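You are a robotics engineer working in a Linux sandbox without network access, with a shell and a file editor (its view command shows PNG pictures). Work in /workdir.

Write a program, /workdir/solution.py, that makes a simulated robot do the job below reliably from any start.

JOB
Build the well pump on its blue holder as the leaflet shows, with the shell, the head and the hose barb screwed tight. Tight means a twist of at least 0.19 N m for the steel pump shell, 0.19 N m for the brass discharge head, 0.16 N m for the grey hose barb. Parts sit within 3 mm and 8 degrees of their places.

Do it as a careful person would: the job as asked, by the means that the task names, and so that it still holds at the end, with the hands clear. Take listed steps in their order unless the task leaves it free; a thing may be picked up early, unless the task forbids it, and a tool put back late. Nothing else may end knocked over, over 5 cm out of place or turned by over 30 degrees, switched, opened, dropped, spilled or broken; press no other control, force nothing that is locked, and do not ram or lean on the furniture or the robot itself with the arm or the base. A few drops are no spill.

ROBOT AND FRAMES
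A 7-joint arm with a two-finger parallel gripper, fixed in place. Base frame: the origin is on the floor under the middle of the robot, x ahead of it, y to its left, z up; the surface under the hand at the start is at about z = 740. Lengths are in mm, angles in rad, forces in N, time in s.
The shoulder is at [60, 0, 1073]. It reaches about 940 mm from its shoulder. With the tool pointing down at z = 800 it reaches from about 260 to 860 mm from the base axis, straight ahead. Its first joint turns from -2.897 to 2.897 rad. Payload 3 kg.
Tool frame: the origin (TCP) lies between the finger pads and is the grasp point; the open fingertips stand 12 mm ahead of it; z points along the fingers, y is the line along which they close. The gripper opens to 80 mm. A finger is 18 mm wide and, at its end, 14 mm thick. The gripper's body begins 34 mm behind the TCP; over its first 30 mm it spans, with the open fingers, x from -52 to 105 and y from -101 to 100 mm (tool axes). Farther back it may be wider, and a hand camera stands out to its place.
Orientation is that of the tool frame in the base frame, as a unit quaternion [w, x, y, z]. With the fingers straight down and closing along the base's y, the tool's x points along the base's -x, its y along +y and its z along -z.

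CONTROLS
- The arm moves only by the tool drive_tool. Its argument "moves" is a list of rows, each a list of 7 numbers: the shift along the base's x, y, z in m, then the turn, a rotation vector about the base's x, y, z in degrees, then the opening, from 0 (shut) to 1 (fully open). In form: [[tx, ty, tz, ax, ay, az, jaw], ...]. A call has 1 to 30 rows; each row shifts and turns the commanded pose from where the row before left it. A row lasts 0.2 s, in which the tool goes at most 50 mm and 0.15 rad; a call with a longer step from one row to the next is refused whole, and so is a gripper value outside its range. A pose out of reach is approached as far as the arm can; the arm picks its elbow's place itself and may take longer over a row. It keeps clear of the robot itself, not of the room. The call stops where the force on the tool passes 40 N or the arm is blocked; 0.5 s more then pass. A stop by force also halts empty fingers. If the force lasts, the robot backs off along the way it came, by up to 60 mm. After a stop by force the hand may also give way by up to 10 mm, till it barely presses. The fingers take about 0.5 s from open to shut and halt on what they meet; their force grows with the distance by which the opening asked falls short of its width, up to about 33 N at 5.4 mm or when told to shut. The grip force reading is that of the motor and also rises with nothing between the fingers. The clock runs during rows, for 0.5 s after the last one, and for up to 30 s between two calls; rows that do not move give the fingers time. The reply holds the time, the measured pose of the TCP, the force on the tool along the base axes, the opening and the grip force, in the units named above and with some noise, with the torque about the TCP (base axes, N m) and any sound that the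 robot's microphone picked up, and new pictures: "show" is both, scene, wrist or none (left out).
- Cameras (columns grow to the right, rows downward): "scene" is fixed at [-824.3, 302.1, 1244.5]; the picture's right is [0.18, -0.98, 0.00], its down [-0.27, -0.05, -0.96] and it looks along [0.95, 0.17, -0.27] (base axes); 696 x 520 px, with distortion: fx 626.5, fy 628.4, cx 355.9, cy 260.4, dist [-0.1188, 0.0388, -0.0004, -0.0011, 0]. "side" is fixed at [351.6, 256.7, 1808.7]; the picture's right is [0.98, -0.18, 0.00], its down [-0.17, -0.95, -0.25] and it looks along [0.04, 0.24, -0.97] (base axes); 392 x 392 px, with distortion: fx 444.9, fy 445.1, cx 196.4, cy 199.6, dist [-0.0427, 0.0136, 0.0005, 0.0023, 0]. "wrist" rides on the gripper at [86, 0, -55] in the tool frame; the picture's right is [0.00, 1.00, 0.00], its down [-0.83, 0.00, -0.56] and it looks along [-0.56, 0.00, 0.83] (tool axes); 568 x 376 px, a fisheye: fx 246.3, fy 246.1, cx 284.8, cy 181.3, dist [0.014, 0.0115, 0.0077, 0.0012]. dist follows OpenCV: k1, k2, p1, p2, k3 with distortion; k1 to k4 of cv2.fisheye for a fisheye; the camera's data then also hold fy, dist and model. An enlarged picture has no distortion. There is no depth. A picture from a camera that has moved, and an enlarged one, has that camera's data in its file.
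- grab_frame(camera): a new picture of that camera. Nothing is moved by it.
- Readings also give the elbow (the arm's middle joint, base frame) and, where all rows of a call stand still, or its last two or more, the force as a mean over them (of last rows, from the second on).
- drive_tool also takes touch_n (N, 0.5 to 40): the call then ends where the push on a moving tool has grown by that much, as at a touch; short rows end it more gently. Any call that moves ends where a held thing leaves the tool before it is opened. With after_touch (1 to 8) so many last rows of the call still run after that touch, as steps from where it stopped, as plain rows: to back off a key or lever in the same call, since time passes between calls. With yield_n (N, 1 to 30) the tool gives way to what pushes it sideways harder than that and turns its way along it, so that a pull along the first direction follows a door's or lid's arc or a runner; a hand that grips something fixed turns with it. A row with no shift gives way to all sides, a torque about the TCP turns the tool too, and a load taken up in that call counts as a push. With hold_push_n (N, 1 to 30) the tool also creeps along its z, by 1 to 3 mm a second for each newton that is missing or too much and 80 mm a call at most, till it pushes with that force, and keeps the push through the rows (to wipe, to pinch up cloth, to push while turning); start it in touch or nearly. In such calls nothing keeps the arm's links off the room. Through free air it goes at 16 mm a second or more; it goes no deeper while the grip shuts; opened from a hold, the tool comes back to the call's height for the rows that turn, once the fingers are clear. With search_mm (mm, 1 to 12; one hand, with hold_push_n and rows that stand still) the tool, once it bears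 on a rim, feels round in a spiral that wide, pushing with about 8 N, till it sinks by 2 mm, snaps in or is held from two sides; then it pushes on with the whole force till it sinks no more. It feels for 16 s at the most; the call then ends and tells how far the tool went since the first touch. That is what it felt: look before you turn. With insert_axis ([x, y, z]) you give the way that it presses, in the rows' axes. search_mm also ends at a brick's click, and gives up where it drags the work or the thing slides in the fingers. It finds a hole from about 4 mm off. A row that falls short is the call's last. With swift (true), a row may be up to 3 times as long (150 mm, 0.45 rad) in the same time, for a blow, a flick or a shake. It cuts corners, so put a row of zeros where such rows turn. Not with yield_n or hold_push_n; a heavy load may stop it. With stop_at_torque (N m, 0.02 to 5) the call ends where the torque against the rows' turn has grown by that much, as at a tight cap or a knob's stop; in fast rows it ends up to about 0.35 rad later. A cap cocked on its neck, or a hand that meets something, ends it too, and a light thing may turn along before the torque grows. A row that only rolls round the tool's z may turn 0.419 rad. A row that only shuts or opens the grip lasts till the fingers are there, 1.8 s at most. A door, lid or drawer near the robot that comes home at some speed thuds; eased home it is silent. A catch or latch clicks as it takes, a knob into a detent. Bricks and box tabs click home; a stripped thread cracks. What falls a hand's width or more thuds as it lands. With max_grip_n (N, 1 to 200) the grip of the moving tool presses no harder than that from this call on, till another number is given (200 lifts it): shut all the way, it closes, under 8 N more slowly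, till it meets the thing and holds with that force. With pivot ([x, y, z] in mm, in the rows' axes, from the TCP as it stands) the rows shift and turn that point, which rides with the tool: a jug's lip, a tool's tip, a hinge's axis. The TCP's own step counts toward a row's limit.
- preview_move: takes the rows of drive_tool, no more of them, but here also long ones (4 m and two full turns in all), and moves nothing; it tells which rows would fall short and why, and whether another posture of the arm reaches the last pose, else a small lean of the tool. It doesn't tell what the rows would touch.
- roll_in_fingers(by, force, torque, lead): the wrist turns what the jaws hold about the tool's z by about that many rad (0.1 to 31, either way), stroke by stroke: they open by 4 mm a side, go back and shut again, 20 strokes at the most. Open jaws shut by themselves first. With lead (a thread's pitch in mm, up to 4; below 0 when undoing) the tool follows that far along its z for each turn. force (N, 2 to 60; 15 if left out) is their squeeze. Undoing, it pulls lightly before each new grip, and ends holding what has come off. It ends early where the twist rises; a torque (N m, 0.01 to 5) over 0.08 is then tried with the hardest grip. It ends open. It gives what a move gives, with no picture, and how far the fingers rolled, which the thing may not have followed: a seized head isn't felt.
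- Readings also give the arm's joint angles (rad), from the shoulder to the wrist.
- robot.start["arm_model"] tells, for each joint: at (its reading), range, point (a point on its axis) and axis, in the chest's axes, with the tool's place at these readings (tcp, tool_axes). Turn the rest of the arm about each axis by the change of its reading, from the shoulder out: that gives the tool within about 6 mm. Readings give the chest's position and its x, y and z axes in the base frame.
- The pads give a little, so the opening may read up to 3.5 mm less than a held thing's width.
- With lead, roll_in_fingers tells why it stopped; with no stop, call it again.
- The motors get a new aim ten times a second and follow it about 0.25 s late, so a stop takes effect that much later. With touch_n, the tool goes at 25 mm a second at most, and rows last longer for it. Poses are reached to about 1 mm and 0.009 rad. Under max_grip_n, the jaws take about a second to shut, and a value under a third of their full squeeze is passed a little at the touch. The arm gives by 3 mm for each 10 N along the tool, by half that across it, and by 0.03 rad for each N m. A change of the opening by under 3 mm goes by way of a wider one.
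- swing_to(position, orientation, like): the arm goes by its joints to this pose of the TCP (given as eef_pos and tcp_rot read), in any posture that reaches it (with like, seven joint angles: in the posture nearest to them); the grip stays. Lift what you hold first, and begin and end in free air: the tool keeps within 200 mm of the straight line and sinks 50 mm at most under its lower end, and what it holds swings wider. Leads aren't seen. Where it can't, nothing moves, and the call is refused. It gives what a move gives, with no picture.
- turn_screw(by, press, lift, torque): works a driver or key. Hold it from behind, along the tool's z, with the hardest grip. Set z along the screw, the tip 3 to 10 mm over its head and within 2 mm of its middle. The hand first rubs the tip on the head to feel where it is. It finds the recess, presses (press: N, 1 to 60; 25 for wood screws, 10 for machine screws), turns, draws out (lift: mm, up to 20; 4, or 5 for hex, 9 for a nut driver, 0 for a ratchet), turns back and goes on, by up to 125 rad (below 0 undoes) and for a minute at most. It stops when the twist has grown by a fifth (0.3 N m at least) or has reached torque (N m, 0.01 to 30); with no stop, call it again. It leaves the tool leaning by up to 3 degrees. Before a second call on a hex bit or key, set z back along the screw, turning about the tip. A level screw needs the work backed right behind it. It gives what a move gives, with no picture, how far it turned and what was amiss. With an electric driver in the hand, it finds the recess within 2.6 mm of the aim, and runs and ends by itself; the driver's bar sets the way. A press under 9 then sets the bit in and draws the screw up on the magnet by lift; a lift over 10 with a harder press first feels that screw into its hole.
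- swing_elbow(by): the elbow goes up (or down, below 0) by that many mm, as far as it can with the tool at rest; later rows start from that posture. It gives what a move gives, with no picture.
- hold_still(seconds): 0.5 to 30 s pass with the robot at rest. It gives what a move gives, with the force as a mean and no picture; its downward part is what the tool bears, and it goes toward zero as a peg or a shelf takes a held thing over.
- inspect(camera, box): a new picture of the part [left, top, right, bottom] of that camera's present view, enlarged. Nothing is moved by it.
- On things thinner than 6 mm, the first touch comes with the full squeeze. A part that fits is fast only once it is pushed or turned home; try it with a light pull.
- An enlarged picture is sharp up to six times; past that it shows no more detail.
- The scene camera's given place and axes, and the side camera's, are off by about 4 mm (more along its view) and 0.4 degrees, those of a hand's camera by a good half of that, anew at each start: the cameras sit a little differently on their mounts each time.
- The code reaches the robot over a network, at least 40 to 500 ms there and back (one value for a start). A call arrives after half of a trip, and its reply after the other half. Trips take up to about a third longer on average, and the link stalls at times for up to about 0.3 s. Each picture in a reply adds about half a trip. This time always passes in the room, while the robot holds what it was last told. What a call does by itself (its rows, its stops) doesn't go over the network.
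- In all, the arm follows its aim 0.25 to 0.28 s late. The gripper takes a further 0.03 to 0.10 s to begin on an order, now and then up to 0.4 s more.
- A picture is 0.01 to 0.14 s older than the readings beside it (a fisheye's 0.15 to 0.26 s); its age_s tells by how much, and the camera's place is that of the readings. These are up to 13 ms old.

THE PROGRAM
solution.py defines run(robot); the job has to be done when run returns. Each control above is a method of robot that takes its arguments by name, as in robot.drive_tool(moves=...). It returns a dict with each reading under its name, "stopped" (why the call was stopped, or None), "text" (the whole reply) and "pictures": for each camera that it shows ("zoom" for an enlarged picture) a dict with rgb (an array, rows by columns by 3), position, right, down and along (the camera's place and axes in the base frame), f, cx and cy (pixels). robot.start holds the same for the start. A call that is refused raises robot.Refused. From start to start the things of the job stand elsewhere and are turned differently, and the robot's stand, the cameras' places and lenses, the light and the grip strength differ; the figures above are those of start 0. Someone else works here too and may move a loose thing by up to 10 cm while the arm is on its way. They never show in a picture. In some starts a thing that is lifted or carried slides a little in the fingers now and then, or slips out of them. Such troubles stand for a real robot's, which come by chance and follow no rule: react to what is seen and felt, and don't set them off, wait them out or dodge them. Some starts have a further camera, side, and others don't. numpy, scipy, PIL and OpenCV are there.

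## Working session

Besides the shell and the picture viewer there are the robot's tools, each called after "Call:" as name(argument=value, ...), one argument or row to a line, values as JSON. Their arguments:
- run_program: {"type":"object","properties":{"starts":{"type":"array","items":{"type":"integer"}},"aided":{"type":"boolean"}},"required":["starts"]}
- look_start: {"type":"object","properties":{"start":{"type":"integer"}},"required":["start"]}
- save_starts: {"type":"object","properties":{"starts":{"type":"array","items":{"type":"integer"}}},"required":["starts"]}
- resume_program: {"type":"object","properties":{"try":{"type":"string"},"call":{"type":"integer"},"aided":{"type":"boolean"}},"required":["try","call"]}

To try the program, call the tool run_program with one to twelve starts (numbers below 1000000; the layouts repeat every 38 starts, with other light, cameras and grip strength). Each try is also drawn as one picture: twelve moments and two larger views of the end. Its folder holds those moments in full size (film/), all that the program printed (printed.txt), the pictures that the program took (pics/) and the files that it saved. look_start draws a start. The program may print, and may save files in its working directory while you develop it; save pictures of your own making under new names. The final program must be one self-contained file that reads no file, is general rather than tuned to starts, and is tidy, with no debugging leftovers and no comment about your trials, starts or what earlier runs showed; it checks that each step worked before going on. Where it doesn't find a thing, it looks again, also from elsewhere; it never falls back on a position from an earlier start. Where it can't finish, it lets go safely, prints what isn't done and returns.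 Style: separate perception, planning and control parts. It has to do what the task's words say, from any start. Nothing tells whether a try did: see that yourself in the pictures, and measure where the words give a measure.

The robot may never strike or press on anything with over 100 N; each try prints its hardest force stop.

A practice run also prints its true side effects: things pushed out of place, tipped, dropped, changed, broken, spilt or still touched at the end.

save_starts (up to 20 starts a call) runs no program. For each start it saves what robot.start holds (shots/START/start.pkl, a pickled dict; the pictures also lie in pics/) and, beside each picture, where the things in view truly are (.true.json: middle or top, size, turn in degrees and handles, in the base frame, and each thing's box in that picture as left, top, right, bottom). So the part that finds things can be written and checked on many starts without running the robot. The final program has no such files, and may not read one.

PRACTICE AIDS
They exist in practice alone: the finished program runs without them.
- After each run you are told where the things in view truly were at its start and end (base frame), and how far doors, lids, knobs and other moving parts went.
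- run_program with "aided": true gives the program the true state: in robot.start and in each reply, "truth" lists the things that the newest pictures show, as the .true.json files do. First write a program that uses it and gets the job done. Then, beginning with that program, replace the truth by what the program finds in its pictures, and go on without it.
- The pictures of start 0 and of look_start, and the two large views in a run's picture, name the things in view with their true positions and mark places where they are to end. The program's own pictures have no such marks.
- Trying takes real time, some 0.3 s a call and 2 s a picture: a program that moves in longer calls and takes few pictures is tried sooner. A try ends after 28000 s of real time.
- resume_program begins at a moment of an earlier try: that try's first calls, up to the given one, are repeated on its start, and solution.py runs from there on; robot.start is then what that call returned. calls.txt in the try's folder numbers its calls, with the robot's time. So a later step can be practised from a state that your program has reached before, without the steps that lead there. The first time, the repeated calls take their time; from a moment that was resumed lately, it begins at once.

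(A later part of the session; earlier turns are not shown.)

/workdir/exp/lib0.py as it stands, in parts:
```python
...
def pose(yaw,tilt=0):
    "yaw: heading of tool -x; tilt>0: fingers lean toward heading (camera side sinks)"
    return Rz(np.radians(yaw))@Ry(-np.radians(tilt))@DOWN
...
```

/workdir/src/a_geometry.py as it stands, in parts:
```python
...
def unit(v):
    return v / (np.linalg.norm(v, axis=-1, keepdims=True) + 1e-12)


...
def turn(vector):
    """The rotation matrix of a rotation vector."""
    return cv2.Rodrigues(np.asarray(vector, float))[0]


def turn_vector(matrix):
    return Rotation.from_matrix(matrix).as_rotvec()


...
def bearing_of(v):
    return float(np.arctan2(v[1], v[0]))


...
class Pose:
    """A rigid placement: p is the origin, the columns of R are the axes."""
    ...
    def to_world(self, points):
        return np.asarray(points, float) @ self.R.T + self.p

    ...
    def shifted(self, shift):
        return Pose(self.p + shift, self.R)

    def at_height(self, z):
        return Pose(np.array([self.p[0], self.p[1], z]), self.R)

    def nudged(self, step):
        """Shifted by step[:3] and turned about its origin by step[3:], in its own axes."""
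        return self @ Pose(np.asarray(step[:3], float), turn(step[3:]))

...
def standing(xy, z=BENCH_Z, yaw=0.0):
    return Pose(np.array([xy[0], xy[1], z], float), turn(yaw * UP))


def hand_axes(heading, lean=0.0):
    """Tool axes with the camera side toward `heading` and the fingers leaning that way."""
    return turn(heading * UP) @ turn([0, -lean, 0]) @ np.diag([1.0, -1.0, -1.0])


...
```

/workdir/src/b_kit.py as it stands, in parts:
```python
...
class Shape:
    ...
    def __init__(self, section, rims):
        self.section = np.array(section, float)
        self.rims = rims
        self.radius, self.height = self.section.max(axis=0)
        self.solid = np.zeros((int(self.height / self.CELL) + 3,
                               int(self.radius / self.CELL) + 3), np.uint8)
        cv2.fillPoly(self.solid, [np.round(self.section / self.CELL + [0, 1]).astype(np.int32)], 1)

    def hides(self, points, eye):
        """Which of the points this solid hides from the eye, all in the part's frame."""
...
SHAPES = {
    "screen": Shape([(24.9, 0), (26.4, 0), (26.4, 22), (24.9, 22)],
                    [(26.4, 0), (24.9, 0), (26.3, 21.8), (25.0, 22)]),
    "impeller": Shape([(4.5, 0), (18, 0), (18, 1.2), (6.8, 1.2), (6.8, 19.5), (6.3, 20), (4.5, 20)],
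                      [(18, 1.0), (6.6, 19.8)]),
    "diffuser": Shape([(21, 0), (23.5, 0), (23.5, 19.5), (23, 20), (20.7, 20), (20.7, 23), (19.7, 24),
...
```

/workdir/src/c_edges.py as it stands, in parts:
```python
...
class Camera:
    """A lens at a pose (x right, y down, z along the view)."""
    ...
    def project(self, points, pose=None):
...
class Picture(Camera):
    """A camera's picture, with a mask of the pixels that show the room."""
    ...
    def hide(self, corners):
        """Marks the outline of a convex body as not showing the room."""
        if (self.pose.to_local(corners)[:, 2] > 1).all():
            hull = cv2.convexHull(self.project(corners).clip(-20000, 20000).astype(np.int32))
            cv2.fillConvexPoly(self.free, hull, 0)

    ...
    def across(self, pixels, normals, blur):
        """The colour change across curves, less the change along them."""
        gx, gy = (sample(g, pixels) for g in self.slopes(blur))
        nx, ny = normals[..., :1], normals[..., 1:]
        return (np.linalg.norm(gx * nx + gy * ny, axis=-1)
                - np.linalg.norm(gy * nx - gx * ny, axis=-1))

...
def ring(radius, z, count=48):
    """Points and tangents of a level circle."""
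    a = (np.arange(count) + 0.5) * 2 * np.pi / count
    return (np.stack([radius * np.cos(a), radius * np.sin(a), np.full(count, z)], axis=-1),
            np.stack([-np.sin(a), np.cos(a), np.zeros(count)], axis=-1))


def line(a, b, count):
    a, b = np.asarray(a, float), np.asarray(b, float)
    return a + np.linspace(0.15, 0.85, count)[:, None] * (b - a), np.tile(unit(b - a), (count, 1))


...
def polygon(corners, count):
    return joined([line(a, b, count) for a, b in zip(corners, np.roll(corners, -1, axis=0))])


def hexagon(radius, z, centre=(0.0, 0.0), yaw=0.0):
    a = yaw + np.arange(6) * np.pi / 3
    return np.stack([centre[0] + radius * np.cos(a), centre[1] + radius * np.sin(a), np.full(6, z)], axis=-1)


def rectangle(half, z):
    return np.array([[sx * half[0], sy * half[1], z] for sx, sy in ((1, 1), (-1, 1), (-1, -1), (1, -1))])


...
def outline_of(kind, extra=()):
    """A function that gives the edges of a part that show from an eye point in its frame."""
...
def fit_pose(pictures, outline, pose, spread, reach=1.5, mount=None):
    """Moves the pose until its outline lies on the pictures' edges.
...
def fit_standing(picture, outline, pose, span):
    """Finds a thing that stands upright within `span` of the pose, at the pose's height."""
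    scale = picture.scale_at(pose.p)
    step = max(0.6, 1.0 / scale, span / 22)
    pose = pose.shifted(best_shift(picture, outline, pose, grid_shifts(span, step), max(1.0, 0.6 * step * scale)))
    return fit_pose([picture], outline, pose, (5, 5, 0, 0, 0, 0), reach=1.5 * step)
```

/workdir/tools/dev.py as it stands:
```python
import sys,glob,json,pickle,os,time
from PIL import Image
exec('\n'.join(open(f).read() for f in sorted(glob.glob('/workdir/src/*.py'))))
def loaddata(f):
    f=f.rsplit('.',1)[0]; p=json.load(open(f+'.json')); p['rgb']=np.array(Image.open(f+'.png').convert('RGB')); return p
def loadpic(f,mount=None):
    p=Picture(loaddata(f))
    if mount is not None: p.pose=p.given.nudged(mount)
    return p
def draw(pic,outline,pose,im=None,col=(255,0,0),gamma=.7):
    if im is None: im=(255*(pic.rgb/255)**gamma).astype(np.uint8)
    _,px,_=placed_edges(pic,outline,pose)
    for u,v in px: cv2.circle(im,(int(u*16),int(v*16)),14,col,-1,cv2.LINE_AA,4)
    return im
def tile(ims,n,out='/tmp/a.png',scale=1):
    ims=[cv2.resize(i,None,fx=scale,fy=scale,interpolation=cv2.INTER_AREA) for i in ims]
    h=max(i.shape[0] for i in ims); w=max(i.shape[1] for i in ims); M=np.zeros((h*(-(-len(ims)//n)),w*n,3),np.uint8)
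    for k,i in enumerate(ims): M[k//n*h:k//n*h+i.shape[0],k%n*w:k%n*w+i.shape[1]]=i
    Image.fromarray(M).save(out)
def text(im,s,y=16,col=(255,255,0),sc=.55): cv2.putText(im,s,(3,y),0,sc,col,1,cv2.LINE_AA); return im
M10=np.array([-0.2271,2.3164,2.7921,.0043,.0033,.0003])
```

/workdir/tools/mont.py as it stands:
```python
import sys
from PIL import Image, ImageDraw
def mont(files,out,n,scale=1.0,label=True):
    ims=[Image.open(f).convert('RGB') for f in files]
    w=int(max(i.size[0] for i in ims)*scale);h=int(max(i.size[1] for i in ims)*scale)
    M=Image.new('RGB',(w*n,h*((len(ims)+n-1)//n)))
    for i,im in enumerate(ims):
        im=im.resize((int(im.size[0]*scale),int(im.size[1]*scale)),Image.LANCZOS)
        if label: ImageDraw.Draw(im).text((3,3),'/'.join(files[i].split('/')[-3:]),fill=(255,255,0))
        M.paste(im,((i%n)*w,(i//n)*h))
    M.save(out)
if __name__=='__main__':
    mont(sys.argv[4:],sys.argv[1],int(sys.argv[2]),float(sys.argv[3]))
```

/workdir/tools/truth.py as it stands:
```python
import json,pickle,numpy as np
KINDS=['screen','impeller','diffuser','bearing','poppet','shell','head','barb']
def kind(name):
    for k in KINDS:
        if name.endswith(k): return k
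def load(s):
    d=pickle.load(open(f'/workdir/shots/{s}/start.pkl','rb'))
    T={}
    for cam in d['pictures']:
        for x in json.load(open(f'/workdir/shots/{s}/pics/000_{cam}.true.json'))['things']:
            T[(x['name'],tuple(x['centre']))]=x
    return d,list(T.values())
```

View /workdir/start0/pics/000_scene.png

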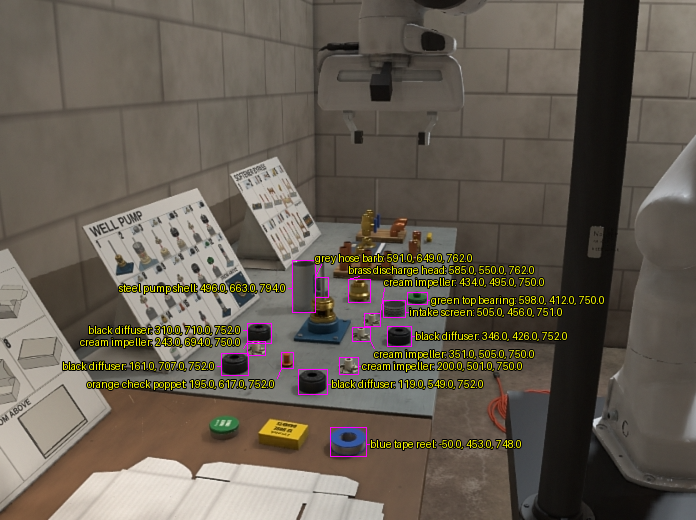

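```bash
cd /workdir && ls runs/002_start10/pics runs/004_start10/pics | head -80; python3 -c "
import sys; sys.path.insert(0,'tools')
from truth import *
d,T=load(10)
for t in T: print(t)
print(d.keys()); print(d['arm_model']); print(d['text'])
"
```

```text
runs/002_start10/pics:
000_scene.json
000_scene.png
000_side.json
000_side.png
000_wrist.json
000_wrist.png
001_zoom.json
001_zoom.png
002_zoom.json
002_zoom.png
003_zoom.json
003_zoom.png
004_zoom.json
004_zoom.png
005_zoom.json
005_zoom.png
006_zoom.json
006_zoom.png
007_zoom.json
007_zoom.png
008_zoom.json
008_zoom.png
009_zoom.json
009_zoom.png
010_zoom.json
010_zoom.png

runs/004_start10/pics:
000_scene.json
000_scene.png
000_side.json
000_side.png
000_wrist.json
000_wrist.png
005_zoom.json
005_zoom.png
006_wrist.json
006_wrist.png
007_zoom.json
007_zoom.png
008_wrist.json
008_wrist.png
009_zoom.json
009_zoom.png
010_scene.json
010_scene.png
011_zoom.json
011_zoom.png
014_scene.json
014_scene.png
015_zoom.json
015_zoom.png
016_wrist.json
016_wrist.png
017_zoom.json
017_zoom.png
018_wrist.json
018_wrist.png
019_zoom.json
019_zoom.png
022_scene.json
022_scene.png
023_zoom.json
023_zoom.png
024_wrist.json
024_wrist.png
025_zoom.json
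025_zoom.png
026_wrist.json
026_wrist.png
027_zoom.json
027_zoom.png
031_scene.json
031_scene.png
032_zoom.json
032_zoom.png
033_wrist.json
033_wrist.png
034_zoom.json
{'name': 'intake screen', 'centre': [564.0, 541.0, 751.0], 'size': [53.0, 53.0, 22.0], 'yaw': -106.0, 'tilt': 0, 'foot_top_z': [740.0, 762.0], 'box': [263, 171, 284, 193]}
{'name': 'cream impeller', 'centre': [142.0, 591.0, 750.0], 'size': [36.0, 36.0, 20.0], 'yaw': 176.0, 'tilt': 0, 'foot_top_z': [740.0, 760.0], 'box': [100, 190, 115, 203]}
{'name': 'black diffuser', 'centre': [62.0, 346.0, 752.0], 'size': [47.0, 47.0, 24.0], 'yaw': 171.0, 'tilt': 0, 'foot_top_z': [740.0, 764.0], 'box': [77, 286, 98, 308]}
{'name': 'cream impeller', 'centre': [475.0, 516.0, 750.0], 'size': [36.0, 36.0, 20.0], 'yaw': 20.0, 'tilt': 0, 'foot_top_z': [740.0, 760.0], 'box': [234, 192, 249, 206]}
{'name': 'black diffuser', 'centre': [134.0, 318.0, 752.0], 'size': [47.0, 47.0, 24.0], 'yaw': 179.0, 'tilt': 0, 'foot_top_z': [740.0, 764.0], 'box': [108, 291, 130, 314]}
{'name': 'cream impeller', 'centre': [72.0, 427.0, 750.0], 'size': [36.0, 36.0, 20.0], 'yaw': -60.0, 'tilt': 0, 'foot_top_z': [740.0, 760.0], 'box': [81, 256, 96, 271]}
{'name': 'black diffuser', 'centre': [75.0, 527.0, 752.0], 'size': [47.0, 47.0, 24.0], 'yaw': 45.0, 'tilt': 0, 'foot_top_z': [740.0, 764.0], 'box': [73, 214, 94, 234]}
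{'name': 'cream impeller', 'centre': [203.0, 561.0, 750.0], 'size': [36.0, 36.0, 20.0], 'yaw': 72.0, 'tilt': 0, 'foot_top_z': [740.0, 760.0], 'box': [126, 195, 140, 210]}
{'name': 'black diffuser', 'centre': [217.0, 442.0, 752.0], 'size': [47.0, 47.0, 24.0], 'yaw': -87.0, 'tilt': 0, 'foot_top_z': [740.0, 764.0], 'box': [135, 235, 156, 256]}
{'name': 'green top bearing', 'centre': [434.0, 443.0, 750.0], 'size': [47.0, 47.0, 20.0], 'yaw': -3.0, 'tilt': 0, 'foot_top_z': [740.0, 760.0], 'box': [222, 219, 242, 239]}
{'name': 'orange check poppet', 'centre': [411.0, 627.0, 752.0], 'size': [21.0, 21.0, 24.0], 'yaw': 16.0, 'tilt': 0, 'foot_top_z': [740.0, 764.0], 'box': [204, 159, 212, 169]}
{'name': 'steel pump shell', 'centre': [595.0, 672.0, 794.0], 'size': [53.0, 53.0, 108.0], 'yaw': 157.0, 'tilt': 0, 'foot_top_z': [740.0, 848.0], 'box': [262, 108, 289, 146]}
{'name': 'brass discharge head', 'centre': [347.0, 356.0, 762.0], 'size': [51.0, 51.0, 44.0], 'yaw': -176.0, 'tilt': 0, 'foot_top_z': [740.0, 784.0], 'box': [195, 258, 217, 281]}
{'name': 'grey hose barb', 'centre': [323.0, 652.0, 762.0], 'size': [39.0, 39.0, 45.0], 'yaw': -142.0, 'tilt': 0, 'foot_top_z': [740.0, 785.0], 'box': [165, 152, 181, 169]}
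dict_keys(['stopped', 'text', 't', 'eef_pos', 'tcp_rot', 'ft_force', 'torque', 'opening', 'finger_force', 'joint angles', 'elbow', 'chest position', 'chest axes', 'pictures', 'arm_model'])
{'at': [0.20787, -0.65014, 0.0281, 2.56092, 0.01833, 1.23063, 0.22393], 'range': [[-2.86234, 2.86234], [-1.72788, 1.72788], [-2.86234, 2.86234], [0.10472, 3.03687], [-2.86234, 2.86234], [-0.57596, 3.12414], [-3.64774, 2.07694]], 'point': [[60.0, 0.0, 0.0], [60.0, 0.0, 0.0], [-127.2, -39.5, 251.5], [-63.4, -23.7, 301.5], [316.0, 64.4, 251.1], [316.0, 64.4, 251.1], [401.8, 84.0, 144.1]], 'axis': [[0.0, 0.0, 1.0], [-0.2063, 0.9785, 0.0], [-0.5923, -0.1249, 0.796], [-0.2282, 0.9735, -0.017], [0.9191, 0.2096, -0.3337], [-0.2223, 0.975, 0.0002], [-0.0001, 0.0002, -1.0]], 'slides': [False, False, False, False, False, False, False], 'tcp': [401.8, 84.0, 44.1], 'tool_axes': [[-1.0, -0.0001, 0.0001], [-0.0002, 1.0, 0.0002], [-0.0001, 0.0002, -1.0]]}
t: 0.0
eef_pos: [401.8, 83.9, 1117.1]
tcp_rot: [0.0, 0.0, 1.0, 0.0]
ft_force: [-0.5, 1.4, -0.3]
torque: [0.0, -0.01, -0.04]
opening: 80.2
finger_force: 0.0
joint angles: [0.208, -0.651, 0.028, 2.56, 0.017, 1.23, 0.223]
elbow: [-62.7, -25.4, 1373.3]
chest position: [-0.0, 0.0, 1072.9]
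chest axes: [[1.0, 0.0, 0.0], [0.0, 1.0, 0.0], [0.0, 0.0, 1.0]]
```

```bash
cd /workdir && python3 tools/mont.py /tmp/a.png 3 1 runs/002_start10/pics/00{1,2,3,4,5,6}_zoom.png; python3 tools/mont.py /tmp/b.png 4 0.7 runs/005_start10/pics/{064,066,072,074,080,082,088,094,100,102,108,110}_zoom.png
```

```text
(no output)
```

View /tmp/a.png

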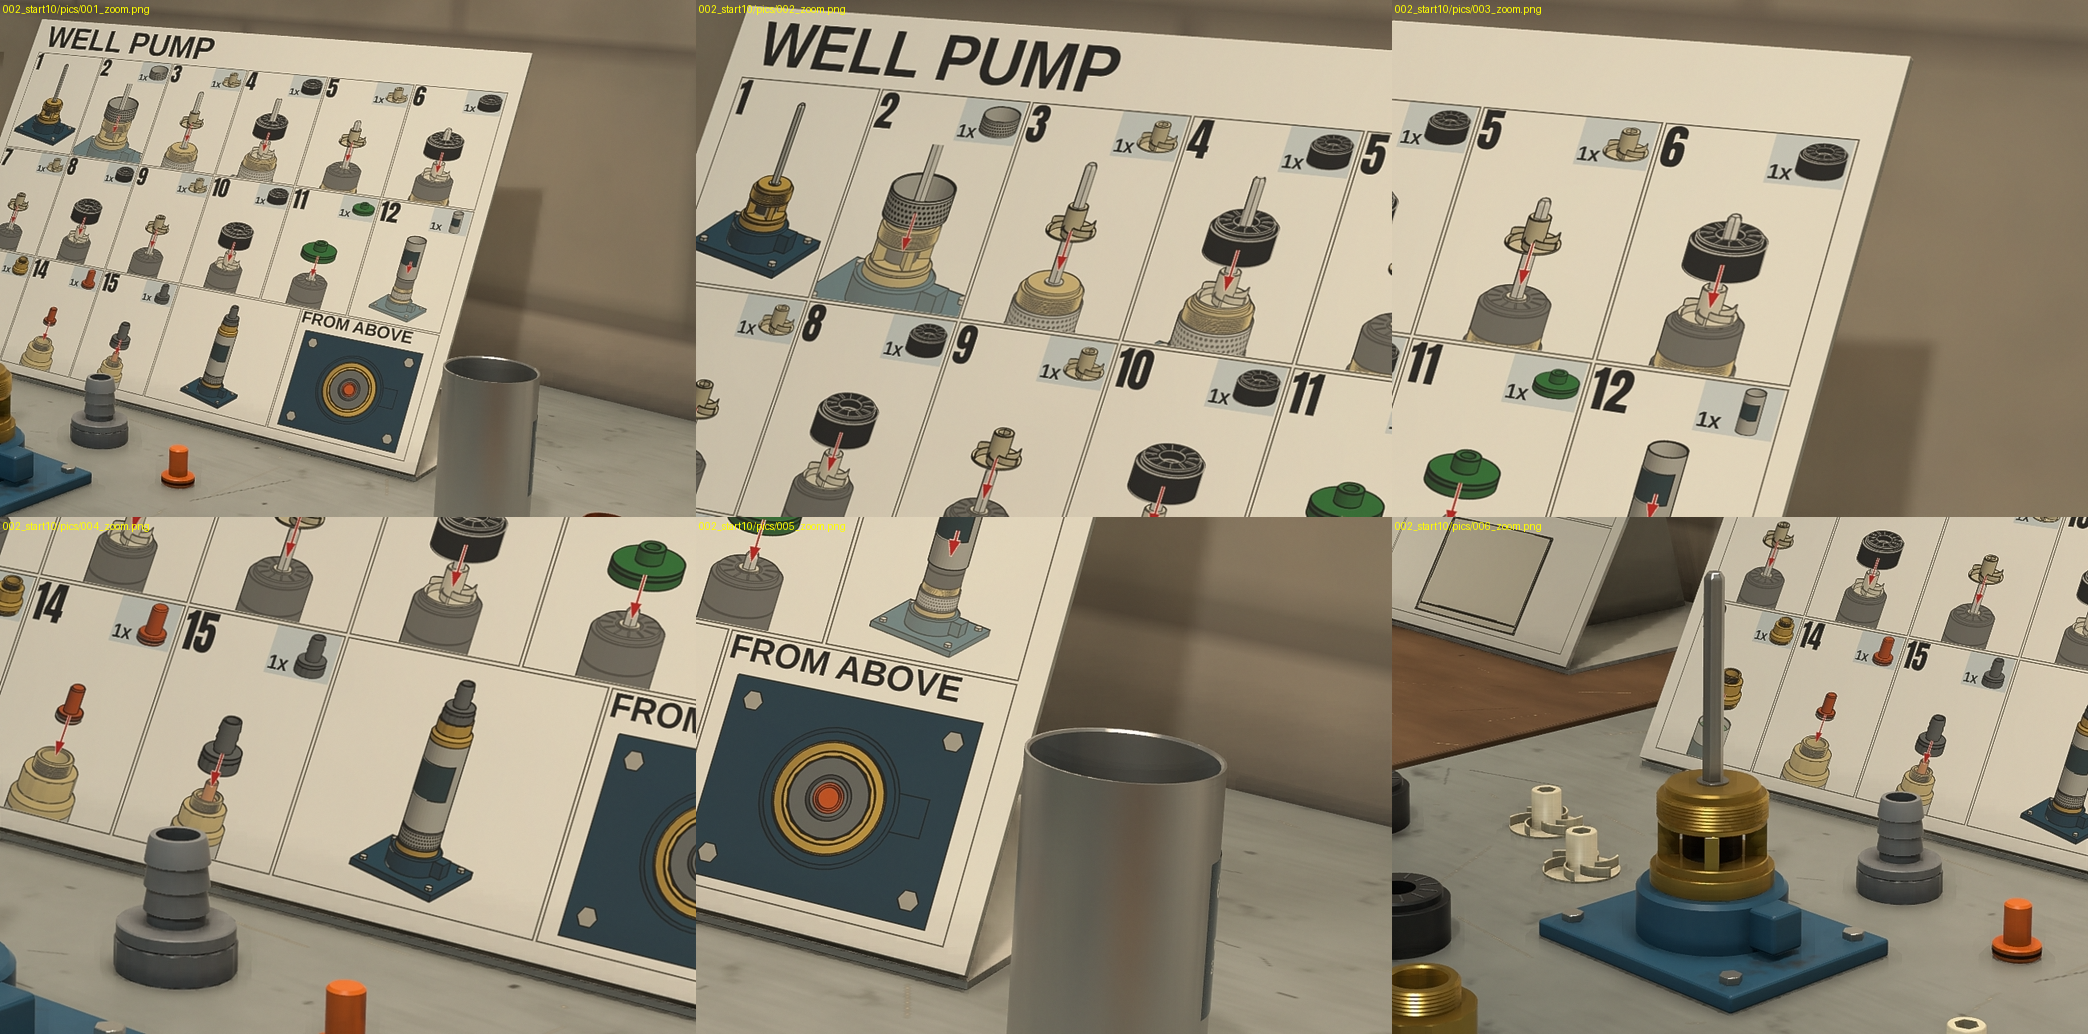

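View /tmp/b.png

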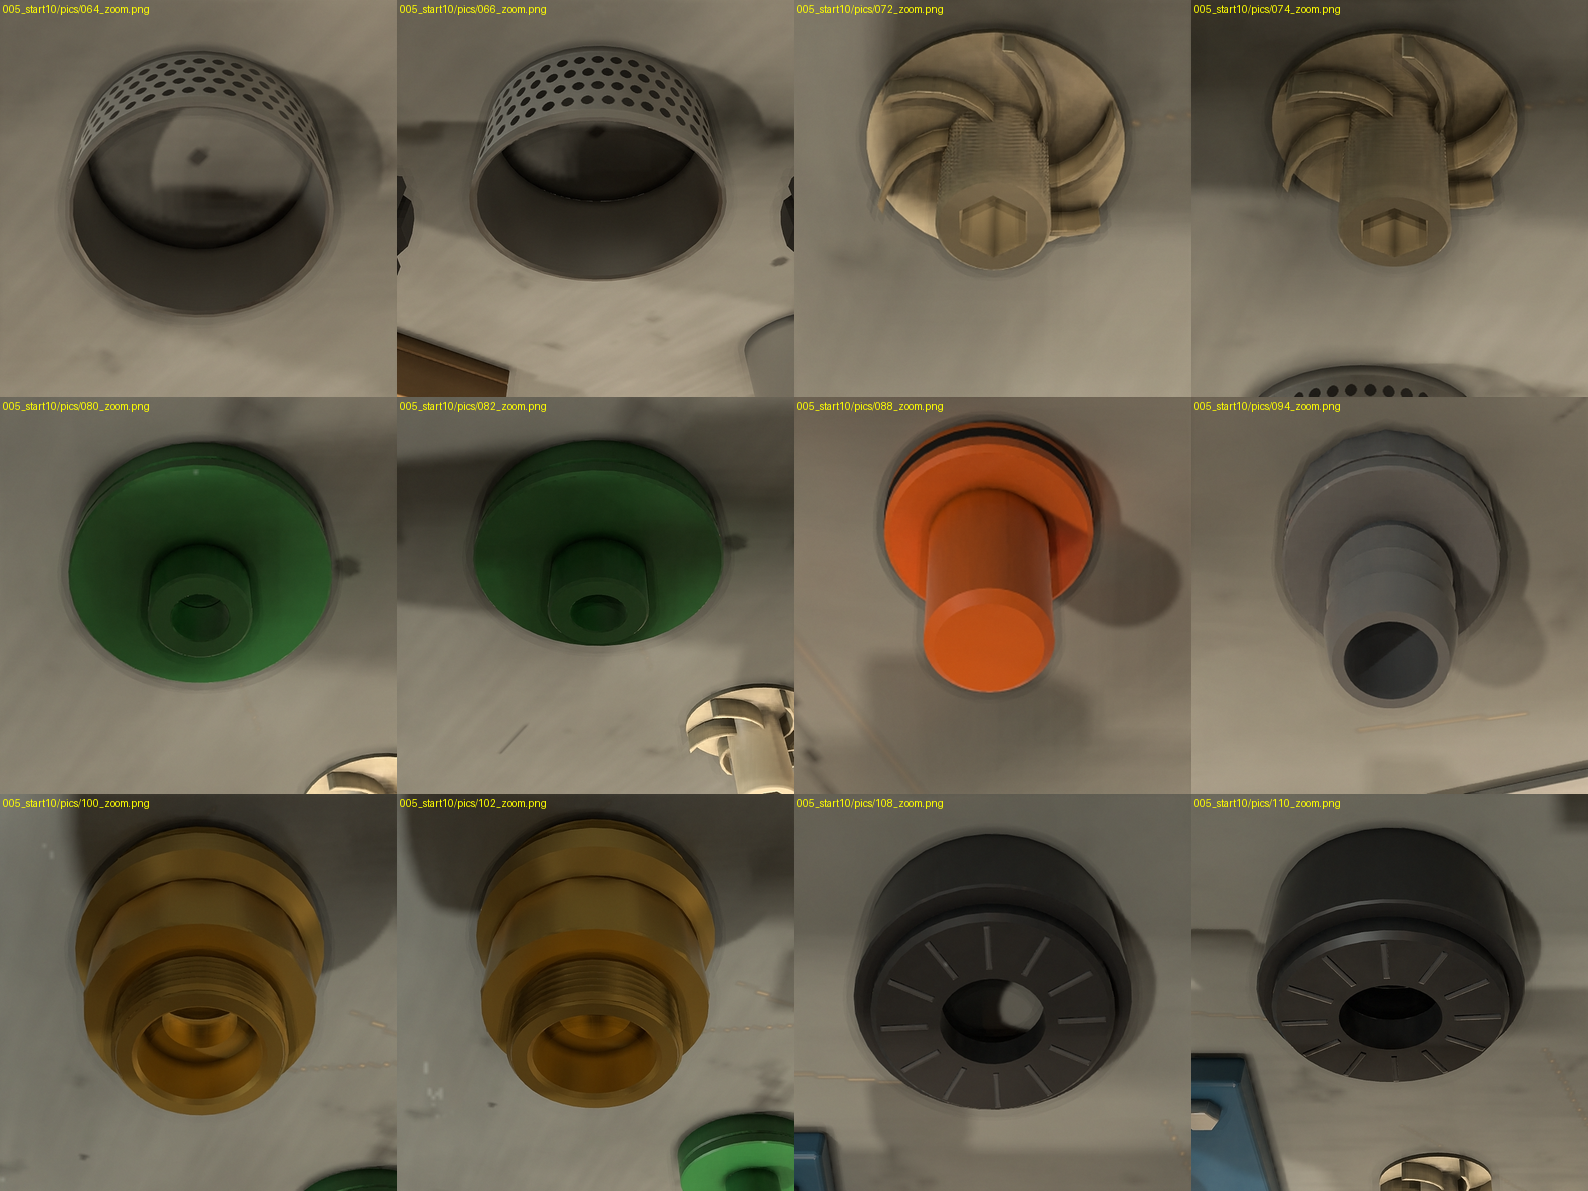

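```bash
cd /workdir && python3 - <<'E'
import re
s=open('src/b_kit.py').read()
s=s.replace("""        cv2.fillPoly(self.solid, [np.round(self.section / self.CELL + [0, 1]).astype(np.int32)], 1)
""","""        cv2.fillPoly(self.solid, [np.round(self.section / self.CELL + [0, 1]).astype(np.int32)], 1)
        self.solid = cv2.erode(self.solid, np.ones((3, 3), np.uint8))
""")
open('src/b_kit.py','w').write(s)
E
cat > /tmp/rims.py <<'E'
exec(open('/workdir/tools/dev.py').read())
M=np.load('/tmp/M10.npy')
R='/workdir/runs/005_start10/pics/'
sets={'screen':(['064','066'],(564,541)),'impeller':(['072','074'],(475,516)),'bearing':(['080','082'],(434,443)),'poppet':(['088'],(411,627)),'barb':(['094'],(323,652)),'head':(['100','102'],(347,356)),'diffuser':(['108','110'],(217,442))}
ims=[]
for k,(fs,xy) in sets.items():
    pics=[loadpic(R+f+'_zoom.png',M) for f in fs]
    o=outline_of(k)
    f=fit_standing(pics[0],o,standing(xy),3)
    f=fit_pose(pics,o,f.pose,(5,5,2,0,0,0))
    print(k,np.round(f.pose.p,2),round(f.match,2))
    sh=SHAPES[k]
    rs=np.arange(2,30,.1); zs=np.arange(-2,sh.height+3,.1)
    acc=np.zeros((len(zs),len(rs)))
    a=(np.arange(72)+.5)*np.pi/36
    for p in pics:
        for i,z in enumerate(zs):
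            P=np.stack([rs[:,None]*np.cos(a),rs[:,None]*np.sin(a),np.full((len(rs),72),z)],-1)+f.pose.p
            T=np.stack([-np.sin(a),np.cos(a),0*a],-1)
            px=p.project(P); st=unit(p.project(P+.01*T)-px); n=np.stack([-st[...,1],st[...,0]],-1)
            s=np.maximum(p.across(px,n,1.0),0); acc[i]+=(s*s/(s*s+64)).mean(1)/len(pics)
    from scipy.ndimage import maximum_filter
    pk=np.argwhere((acc==maximum_filter(acc,9))&(acc>.25))
    print('   ',[(round(float(rs[j]),1),round(float(zs[i]),1),round(float(acc[i,j]),2)) for i,j in sorted(pk,key=lambda t:-acc[t[0],t[1]])[:14]])
E
python3 /tmp/rims.py
```

```text
screen [564.44 542.52 739.8 ] 0.59
    [(25.9, -1.0, 0.78), (25.4, 21.7, 0.73), (24.7, 21.0, 0.71), (24.4, 0.7, 0.68), (24.1, -1.3, 0.63), (23.9, 1.9, 0.62), (27.0, -1.9, 0.61), (23.1, 3.3, 0.6), (22.7, 0.5, 0.59), (23.4, -0.4, 0.59), (22.3, 1.0, 0.58), (2.0, -1.6, 0.56), (22.4, 4.0, 0.56), (21.8, 4.0, 0.55)]
impeller [473.09 516.79 742.5 ] 0.59
    [(18.1, 1.0, 0.74), (6.8, 19.3, 0.6), (4.4, 19.2, 0.41), (18.4, -1.6, 0.41), (19.2, -0.2, 0.41), (19.5, 1.6, 0.34), (3.2, 18.9, 0.3), (6.9, 0.7, 0.29), (19.8, 3.4, 0.29), (3.2, 20.1, 0.29), (7.3, 5.4, 0.28), (5.0, 20.6, 0.28), (3.2, 18.1, 0.28), (6.5, -0.8, 0.28)]
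bearing [433.1  443.86 742.11] 0.58
    [(23.7, 8.8, 0.77), (5.0, 19.1, 0.71), (9.0, 18.6, 0.66), (8.9, 19.4, 0.63), (8.3, 19.6, 0.58), (25.6, 6.6, 0.5), (9.2, 7.9, 0.49), (9.2, 9.3, 0.48), (9.2, 10.1, 0.45), (24.3, 0.6, 0.44), (23.7, -0.2, 0.43), (10.6, 10.8, 0.41), (10.6, 10.0, 0.4), (25.7, 3.9, 0.4)]
poppet [412.01 627.27 739.53] 0.94
    [(6.0, 23.0, 0.94), (5.0, 24.0, 0.79), (10.6, 5.5, 0.74), (10.8, 4.4, 0.73), (11.4, 3.9, 0.69), (11.8, 2.6, 0.6), (10.8, 2.8, 0.57), (11.5, 5.6, 0.55), (10.4, 0.4, 0.52), (11.8, 4.7, 0.51), (6.2, 6.3, 0.51), (11.2, 6.7, 0.49), (10.1, -0.3, 0.48), (10.0, 6.1, 0.47)]
barb [322.96 651.49 741.57] 0.67
    [(7.1, 45.1, 0.99), (8.9, 45.2, 0.73), (7.9, 46.7, 0.57), (10.5, 20.3, 0.56), (19.1, 15.9, 0.53), (19.5, 12.5, 0.49), (19.7, 14.1, 0.47), (19.5, 13.6, 0.47), (18.6, 16.7, 0.45), (10.9, 17.3, 0.44), (20.1, 18.8, 0.43), (20.7, 16.6, 0.42), (20.0, 2.8, 0.42), (20.5, 16.1, 0.42)]
head [346.87 356.85 740.87] 0.41
    [(14.7, 43.4, 0.67), (15.4, 42.7, 0.59), (21.6, 33.5, 0.58), (10.9, 42.7, 0.56), (13.7, 30.8, 0.49), (16.8, 41.6, 0.48), (14.0, 31.4, 0.47), (13.4, 32.1, 0.46), (21.7, 18.7, 0.44), (22.1, 19.5, 0.44), (13.0, 41.2, 0.44), (26.5, 3.3, 0.43), (26.5, 3.8, 0.42), (22.5, 20.5, 0.42)]
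diffuser [217.44 441.75 741.23] 0.55
    [(8.9, 24.0, 0.91), (20.5, 23.0, 0.82), (23.6, 19.9, 0.7), (19.5, 24.0, 0.56), (23.3, -0.6, 0.47), (23.8, 0.8, 0.47), (23.5, 0.1, 0.46), (24.3, 2.3, 0.41), (25.7, 3.5, 0.36), (24.3, -1.5, 0.35), (25.7, 4.6, 0.35), (9.3, 17.5, 0.35), (6.5, 21.6, 0.34), (20.1, 19.3, 0.34)]
```

```bash
cd /workdir && cat tools/cal10.py | head -60; head -c 2500 runs/007_start10/printed.txt; ls runs/006_start10/pics | grep png | tr '\n' ' '
```

```text
import sys; sys.path.insert(0,'/workdir/tools')
from cam import *
from scipy.optimize import least_squares
from scipy.spatial.transform import Rotation as Rot
import copy,glob
def cal(c,x):
    d=copy.copy(c); d.p=c.p+np.array(x[:3])@c.R; d.R=Rot.from_rotvec(x[3:6]).as_matrix()@c.R; return d
def grad(rgb,s):
    im=cv2.GaussianBlur(np.log(rgb.astype(np.float32)+20),(0,0),s)
    return cv2.Sobel(im,-1,1,0,scale=1/8),cv2.Sobel(im,-1,0,1,scale=1/8)
def samp(im,uv):
    sh=uv.shape[:-1]; uv=uv.reshape(-1,2).astype(np.float32); n=len(uv); w=1000; pad=(-n)%w
    uv=np.r_[uv,np.zeros((pad,2),np.float32)].reshape(-1,w,2)
    o=cv2.remap(im,uv[...,0],uv[...,1],cv2.INTER_LINEAR); return o.reshape(-1,*o.shape[2:])[:n].reshape(*sh,*o.shape[2:])
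def normals(c,P,T):
    uv=c.proj(P); d=c.proj(P+.01*T)-uv; n=np.stack([-d[...,1],d[...,0]],-1); return uv,n/np.linalg.norm(n,axis=-1,keepdims=True)
def search(g,uv,n,L):
    o=np.arange(-L,L+.01,.5); q=uv[:,None]+o[None,:,None]*n[:,None]
    e=np.linalg.norm(samp(g[0],q)*n[:,None,:1]+samp(g[1],q)*n[:,None,1:],axis=-1)
    pk=(e[:,1:-1]>=e[:,2:])&(e[:,1:-1]>e[:,:-2]); s=np.where(pk,e[:,1:-1]*np.exp(-.5*(o[1:-1]/(L*.6))**2),0)
    i=s.argmax(1)+1; k=np.arange(len(i)); a,b,c=e[k,i-1],e[k,i],e[k,i+1]
    off=o[i]+.25*(a-c)/np.minimum(a-2*b+c,-1e-9)
    return np.where(s.max(1)>0,off,0),s.max(1)
def circle(c,r,z,a0=0,a1=360,n=40):
    a=np.radians(np.linspace(a0,a1,n,endpoint=False)); 
    return np.c_[c[0]+r*np.cos(a),c[1]+r*np.sin(a),np.full(n,z)],np.c_[-np.sin(a),np.cos(a),0*a]
def poly(V,n=4):
    V=np.array(V); W=np.roll(V,-1,0); t=(np.arange(n)+.5)/n*.7+.15
    P=V[:,None]+(W-V)[:,None]*t[None,:,None]; T=np.repeat((W-V)[:,None],n,1); T=T/np.linalg.norm(T,axis=-1,keepdims=True)
    return P.reshape(-1,3),T.reshape(-1,3)
def side_view(c,xy,rmax,z0,z1,s=12):
    v=c.p[:2]-xy; v/=np.linalg.norm(v); u=np.array([-v[1],v[0]])
    r,z=np.meshgrid(np.arange(-rmax,rmax,1/s),np.arange(z1,z0,-1/s))
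    return samp(c.rgb,c.proj(np.stack([xy[0]+r*u[0],xy[1]+r*u[1],z],-1)))
def rz_map(cs,xy,rmax,z0,z1,s=10,sig=1.,arc=(-100,100)):
    r,z=np.meshgrid(np.arange(0.05,rmax,1/s),np.arange(z1,z0,-1/s)); acc=np.zeros(r.shape); cnt=np.zeros(r.shape)+1e-6
    for c in cs:
        g=grad(c.rgb,sig); a0=np.arctan2(*(c.p[:2]-xy)[::-1])
        for a in a0+np.radians(np.linspace(*arc,25)):
            P=np.stack([xy[0]+r*np.cos(a),xy[1]+r*np.sin(a),z],-1); uv,n=normals(c,P,np.array([-np.sin(a),np.cos(a),0]))
            e=np.linalg.norm(samp(g[0],uv)*n[...,:1]+samp(g[1],uv)*n[...,1:],axis=-1)
            ok=(uv>2).all(-1)&(uv[...,0]<c.rgb.shape[1]-2)&(uv[...,1]<c.rgb.shape[0]-2)
            acc+=np.log(e+.01)*ok; cnt+=ok
    m=np.where(cnt>10,acc/cnt,np.log(.01)); m=(m-np.percentile(m[cnt>10],20)); m=np.clip(m/m.max(),0,1)
    im=cv2.applyColorMap((m*255).astype(np.uint8),cv2.COLORMAP_INFERNO)[...,::-1].copy()
    from scipy.ndimage import maximum_filter
    pk=np.argwhere((m==maximum_filter(m,7))&(m>.55)); L=sorted([(round(float(z[i,j]),1),round(float(r[i,j]),1),round(float(m[i,j]),2)) for i,j in pk])
    return grid(im,0,z1,s),L
def grid(im,r0,z1,s,step=5):
    im=im.copy(); h,w=im.shape[:2]
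    for z in range(int(z1//step*step),0,-step):
        y=int((z1-z)*s)
        if y>=h: break
        im[y,::4]=(0,255,255); cv2.putText(im,str(z),(0,y),0,.4,(255,255,255))
    for r in range(int(np.ceil(r0/step)*step),1000,step):
        x=int((r-r0)*s)
        if x>=w: break
        im[::4,x]=(0,255,255); cv2.putText(im,str(r),(x,10),0,.4,(255,255,255))
    return im
settle 1 t7.9 p[564.2, 541.3, 766.4] err [0.2 0.3 0.4] [-0.2  -0.11 -0.25] F[0.8, 0.0, 1.0] T[0.04, -0.03, -0.01] op69.1 ff0.1 q[0.642, 1.035, 0.246, 1.285, -0.286, 0.859, -0.084] stop:None
t9.7 p[564.7, 540.9, 766.5] err [ 0.7 -0.1  0.5] [-0.2  -0.11  0.26] F[0.1, -0.1, -0.1] T[-0.04, -0.02, 0.04] op53.2 ff13.5 q[0.641, 1.035, 0.248, 1.285, -0.286, 0.859, -0.091] stop:None
off [ 0.20725121  0.         26.49803686]
settle 1 t17.1 p[315.3, 539.4, 937.2] err [-0.4 -0.2  0.7] [-0.1  -0.06  0.26] F[0.2, 0.2, -0.2] T[0.0, 0.02, 0.02] op53.2 ff14.2 q[0.723, 0.335, 0.426, 2.021, -0.188, 0.826, 0.206] stop:None
t22.1 p[316.1, 540.1, 875.3] err [ 0.4  0.5 -0.7] [-0.1  -0.06  0.26] F[-0.5, 0.6, 0.4] T[-0.04, -0.02, -0.02] op53.2 ff13.7 q[0.752, 0.45, 0.386, 2.033, -0.26, 0.705, 0.251] stop:None
   | 
t23.6 p[316.1, 540.1, 875.8] err [ 0.4  0.5 -0.2] [-0.1  -0.06  0.26] F[-0.4, -0.4, 0.4] T[-0.01, -0.02, -0.01] op61.0 ff0.1 q[0.752, 0.45, 0.386, 2.033, -0.258, 0.707, 0.251] stop:None
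   | mean force: [-0.04, -0.12, -0.37]
settle 3 t33.2 p[475.0, 515.6, 760.4] err [ 0.  -0.4  0.4] [-0.01 -0.16  0.02] F[-0.6, -0.3, -0.7] T[-0.02, 0.0, 0.02] op30.4 ff0.1 q[0.628, 0.833, 0.283, 1.71, -0.353, 0.648, -0.288] stop:None
t35.2 p[475.0, 515.6, 760.5] err [ 0.  -0.4  0.5] [-0.01 -0.16  0.02] F[-1.2, 0.2, -0.3] T[0.02, -0.02, -0.01] op13.3 ff14.2 q[0.628, 0.833, 0.283, 1.71, -0.353, 0.648, -0.288] stop:None
off [-0.3889077   0.         20.49981964]
settle 2 t43.0 p[315.6, 538.9, 931.1] err [ 0.2 -0.2  0.6] [-0.06  0.1  -0.16] F[-0.7, 1.0, -1.0] T[-0.01, -0.02, -0.02] op13.3 ff14.3 q[0.705, 0.349, 0.442, 2.026, -0.202, 0.81, 0.218] stop:None
t45.7 p[315.1, 537.8, 907.4] err [-0.3 -1.3 31.4] [-0.21  0.14  0.  ] F[-2.0, -2.7, -1.0] T[0.01, -0.01, 0.01] op13.3 ff13.6 q[0.714, 0.387, 0.429, 2.039, -0.229, 0.764, 0.234] stop:stopped in row 10: the force on the tool changed by as much as was asked; the commanded pose now lies on the row's line, as far along as the tool got
   | stopped in row 10: the force on the tool changed by as much as was asked; the commanded pose now lies on the row's line, as far along as the tool got
t47.4 p[314.9, 539.3, 907.4] err [-0.2  1.5  0. ] [0. 0. 0.] F[0.0, -0.4, 1.2] T[-0.04, -0.01, 0.01] op22.1 ff0.1 q[0.716, 0.391, 0.428, 2.033, -0.229, 0.766, 0.236] stop:None
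   | mean force: [-0.4, -1.24, 0.25]
settle 1 t55.4 p[216.8, 442.3, 761.5] err [-0.2  0.3 -0.5] [-0.07 -0.09  0.36] F[-0.4, 0.2, -0.7] T[-0.01, -0.01, -0.01] op62.4 ff0.0 q[0.845, 0.478, 0.29000_scene.png 000_side.png 000_wrist.png 036_zoom.png 037_zoom.png 038_zoom.png 043_zoom.png 044_zoom.png 045_zoom.png 050_zoom.png 051_zoom.png 052_zoom.png 057_zoom.png 058_zoom.png 059_zoom.png 064_zoom.png 065_zoom.png 066_zoom.png 071_zoom.png 072_zoom.png 073_zoom.png 078_zoom.png 079_zoom.png 080_zoom.png 085_zoom.png 086_zoom.png 087_zoom.png 092_zoom.png 093_zoom.png 094_zoom.png 099_zoom.png 100_zoom.png 101_zoom.png 
```

```bash
cd /workdir && cat > exp/lib1.py <<'E'

# ---------------- experiment helpers ----------------
def holder_outline(eye):
    plate = rectangle(PLATE_HALF, PLATE_TOP)
    curves = [polygon(plate, 14)]
    curves += [(lambda c: (c[0] + b * [1, 1, 0], c[1]))(ring(BOLT_RADIUS, BOLT_TOP - 0.5, 8)) for b in rectangle(BOLT_PLACE, 0)]
    curves += [line(c + 76 * UP, c + 168 * UP, 8) for c in hexagon(SHAFT_RADIUS, 0)]
    return outline_of("holder", curves)(eye)

def impeller_outline(eye):
    return outline_of("impeller", [polygon(hexagon(BORE_RADIUS, 20), 6)])(eye)

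CAMERA_IN_TOOL = Pose(np.array([86., 0, -55]), np.array([[0, 1, 0], [-.8267, 0, -.5627], [-.5627, 0, .8267]]).T)
def pose_of(r):
    w, x, y, z = r["tcp_rot"]
    return Pose(np.array(r["eef_pos"], float), Rotation.from_quat([x, y, z, w]).as_matrix())

class Arm:
    def __init__(s, robot, mount=None):
        s.r = robot; s.last = robot.start; s.aim = s.pose; s.jaw = min(1, s.last['opening'] / 80)
        s.mount = np.zeros(6) if mount is None else mount
        pics = robot.start.get('pictures') or {}
        s.lens = Camera(pics['wrist'] if 'wrist' in pics else robot.grab_frame(camera='wrist')['pictures']['wrist'])
        s.scene = Camera(pics['scene'] if 'scene' in pics else robot.grab_frame(camera='scene')['pictures']['scene'])
    @property
    def pose(s): return pose_of(s.last)
    def go(s, goal, jaw=None, step=40, astep=0.13, pause=1, say=False, **k):
        if jaw is not None: s.jaw = min(1, jaw / 80)
        d = goal.p - s.aim.p; rv = turn_vector(goal.R @ s.aim.R.T)
        n = int(max(1, np.ceil(np.linalg.norm(d) / step), np.ceil(np.linalg.norm(rv) / astep)))
        rows = [[*map(float, d / n / 1000), *map(float, np.degrees(rv / n)), s.jaw]] * n + [[0.] * 6 + [s.jaw]] * pause
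        for i in range(0, len(rows), 30):
            s.last = s.r.drive_tool(moves=rows[i:i + 30], show='none', **k)
            if s.last['stopped']: break
        s.aim = s.pose if (s.last['stopped'] or 'hold_push_n' in k or 'yield_n' in k) else goal
        if say or s.last['stopped']: s.say(goal)
    def rel(s, d, **k): s.go(s.aim.shifted(np.array(d, float)), **k)
    def still(s, n=2, **k):
        s.last = s.r.drive_tool(moves=[[0.] * 6 + [s.jaw]] * n, show='none', **k)
        if 'hold_push_n' in k or 'yield_n' in k: s.aim = s.pose
    def settle(s, goal, tip=np.zeros(3), tol=.4, n=6, say=False):
        s.go(goal)
        for i in range(n):
            e = goal.to_world(tip) - s.pose.to_world(tip); w = turn_vector(goal.R @ s.pose.R.T)
            if np.hypot(*e[:2]) < tol and abs(e[2]) < 1 and np.linalg.norm(w) < .007: break
            dR = turn(w * (.6 if np.linalg.norm(w) > .007 else 0))
            s.go(Pose(s.aim.p + .6 * e - (dR @ s.aim.R - s.aim.R) @ tip, dR @ s.aim.R), pause=0)
        if say: print('settle', i, end=' '); s.say(goal)
        s.aim = goal
    def grip(s, mm, **k): s.go(s.aim, jaw=mm, pause=2, **k)
    def say(s, goal=None):
        l = s.last
        e = '' if goal is None else f"err{np.round(s.pose.p-goal.p,1)}{np.round(np.degrees(turn_vector(s.pose.R@goal.R.T)),1)}"
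        print(f"t{l['t']} p{l['eef_pos']} {e} F{l['ft_force']} T{l['torque']} op{l['opening']} ff{l['finger_force']} q{np.round(l['joint angles'],2).tolist()} {(l['stopped'] or '')[:70]}")
    def txt(s): print('   |', ' | '.join(l for l in s.last['text'].split('\n') if not l.startswith(('chest', 'joint', 'elbow', 't:', 'eef', 'tcp_rot', 'ft_force', 'torque:', 'opening', 'finger_force'))))
    def look(s, point, radius):
        view = s.pose @ CAMERA_IN_TOOL
        u, v = s.lens.project(point, view); h = max(20, 246 * np.arctan(radius / np.linalg.norm(view.p - point)) * 1.1)
        p = Picture(s.r.inspect(camera='wrist', box=[int(max(0, u - h)), int(max(0, v - h)), int(min(568, u + h)), int(min(376, v + h))])['pictures']['zoom'])
        p.pose = p.given.nudged(s.mount)
        w = s.last['opening'] / 2
        for side in (-1, 1):
            for xs, ys, zs in (((-9.5, 9.5), (w - 0.5, w + 15), (-8, 12.5)), ((-11, 11), (w + 6, w + 28), (-36, -6))):
                p.hide(s.pose.to_world([[x, side * y, z] for x in xs for y in ys for z in zs]))
        return p
    def sz(s, P, half=35):
        uv = s.scene.project(np.array(P, float)); s.r.inspect(camera='scene', box=[int(x) for x in np.r_[uv - half, uv + half]])
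def view_pose(point, heading, lean, distance, off=0.0):
    R = hand_axes(heading, lean); c = Pose(np.zeros(3), R) @ CAMERA_IN_TOOL
    return Pose(np.array(point, float) - (c.R @ [0, np.sin(off), np.cos(off)]) * distance - c.p, R)
START10 = dict(screen=[(564, 541)], impeller=[(475, 516), (142, 591), (72, 427), (203, 561)], diffuser=[(217, 442), (134, 318), (62, 346), (75, 527)],
               bearing=[(434, 443)], poppet=[(411, 627)], shell=[(595, 672)], head=[(347, 356)], barb=[(323, 652)])
np.set_printoptions(precision=2, suppress=True, linewidth=200)
E
cat src/*.py exp/lib1.py - > solution.py <<'E'
def run(robot):
    a = Arm(robot)
    H = np.array([315.56, 539.42, 740])
    for kind in ['holder','screen','impeller','bearing','head','diffuser','barb','poppet','shell']:
        xy = H if kind=='holder' else START10[kind][0]
        sh = SHAPES[kind]; c = np.array([xy[0], xy[1], 740 + sh.height/2]); out = bearing_of(c - [60, 0, 0])
        views = [(180,0),(120,0),(240,0),(100,30),(260,30),(180,-15)] if kind!='shell' else [(180,0),(130,0),(230,0),(180,-10)]
        for hd, lean in views:
            g = view_pose(c, out + rad(hd), rad(lean), {'holder':330,'shell':290}.get(kind,190), rad(10))
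            if kind!='holder' and gap(g.p,H)<150 and g.p[2]<930: 
                for D in range(200,400,10):
                    g = view_pose(c, out + rad(hd), rad(lean), D, rad(10))
                    if g.p[2]>935: break
            a.go(a.aim.at_height(max(a.aim.p[2],980))); a.go(g.at_height(max(g.p[2],980))); a.go(g, pause=2)
            a.look(c, 105 if kind=='holder' else np.hypot(sh.radius, sh.height/2)+4)
            print(kind, hd, lean, end=' '); a.say(g)
    a.go(a.aim.at_height(1050))
E
echo
```

```text
(no output)
```

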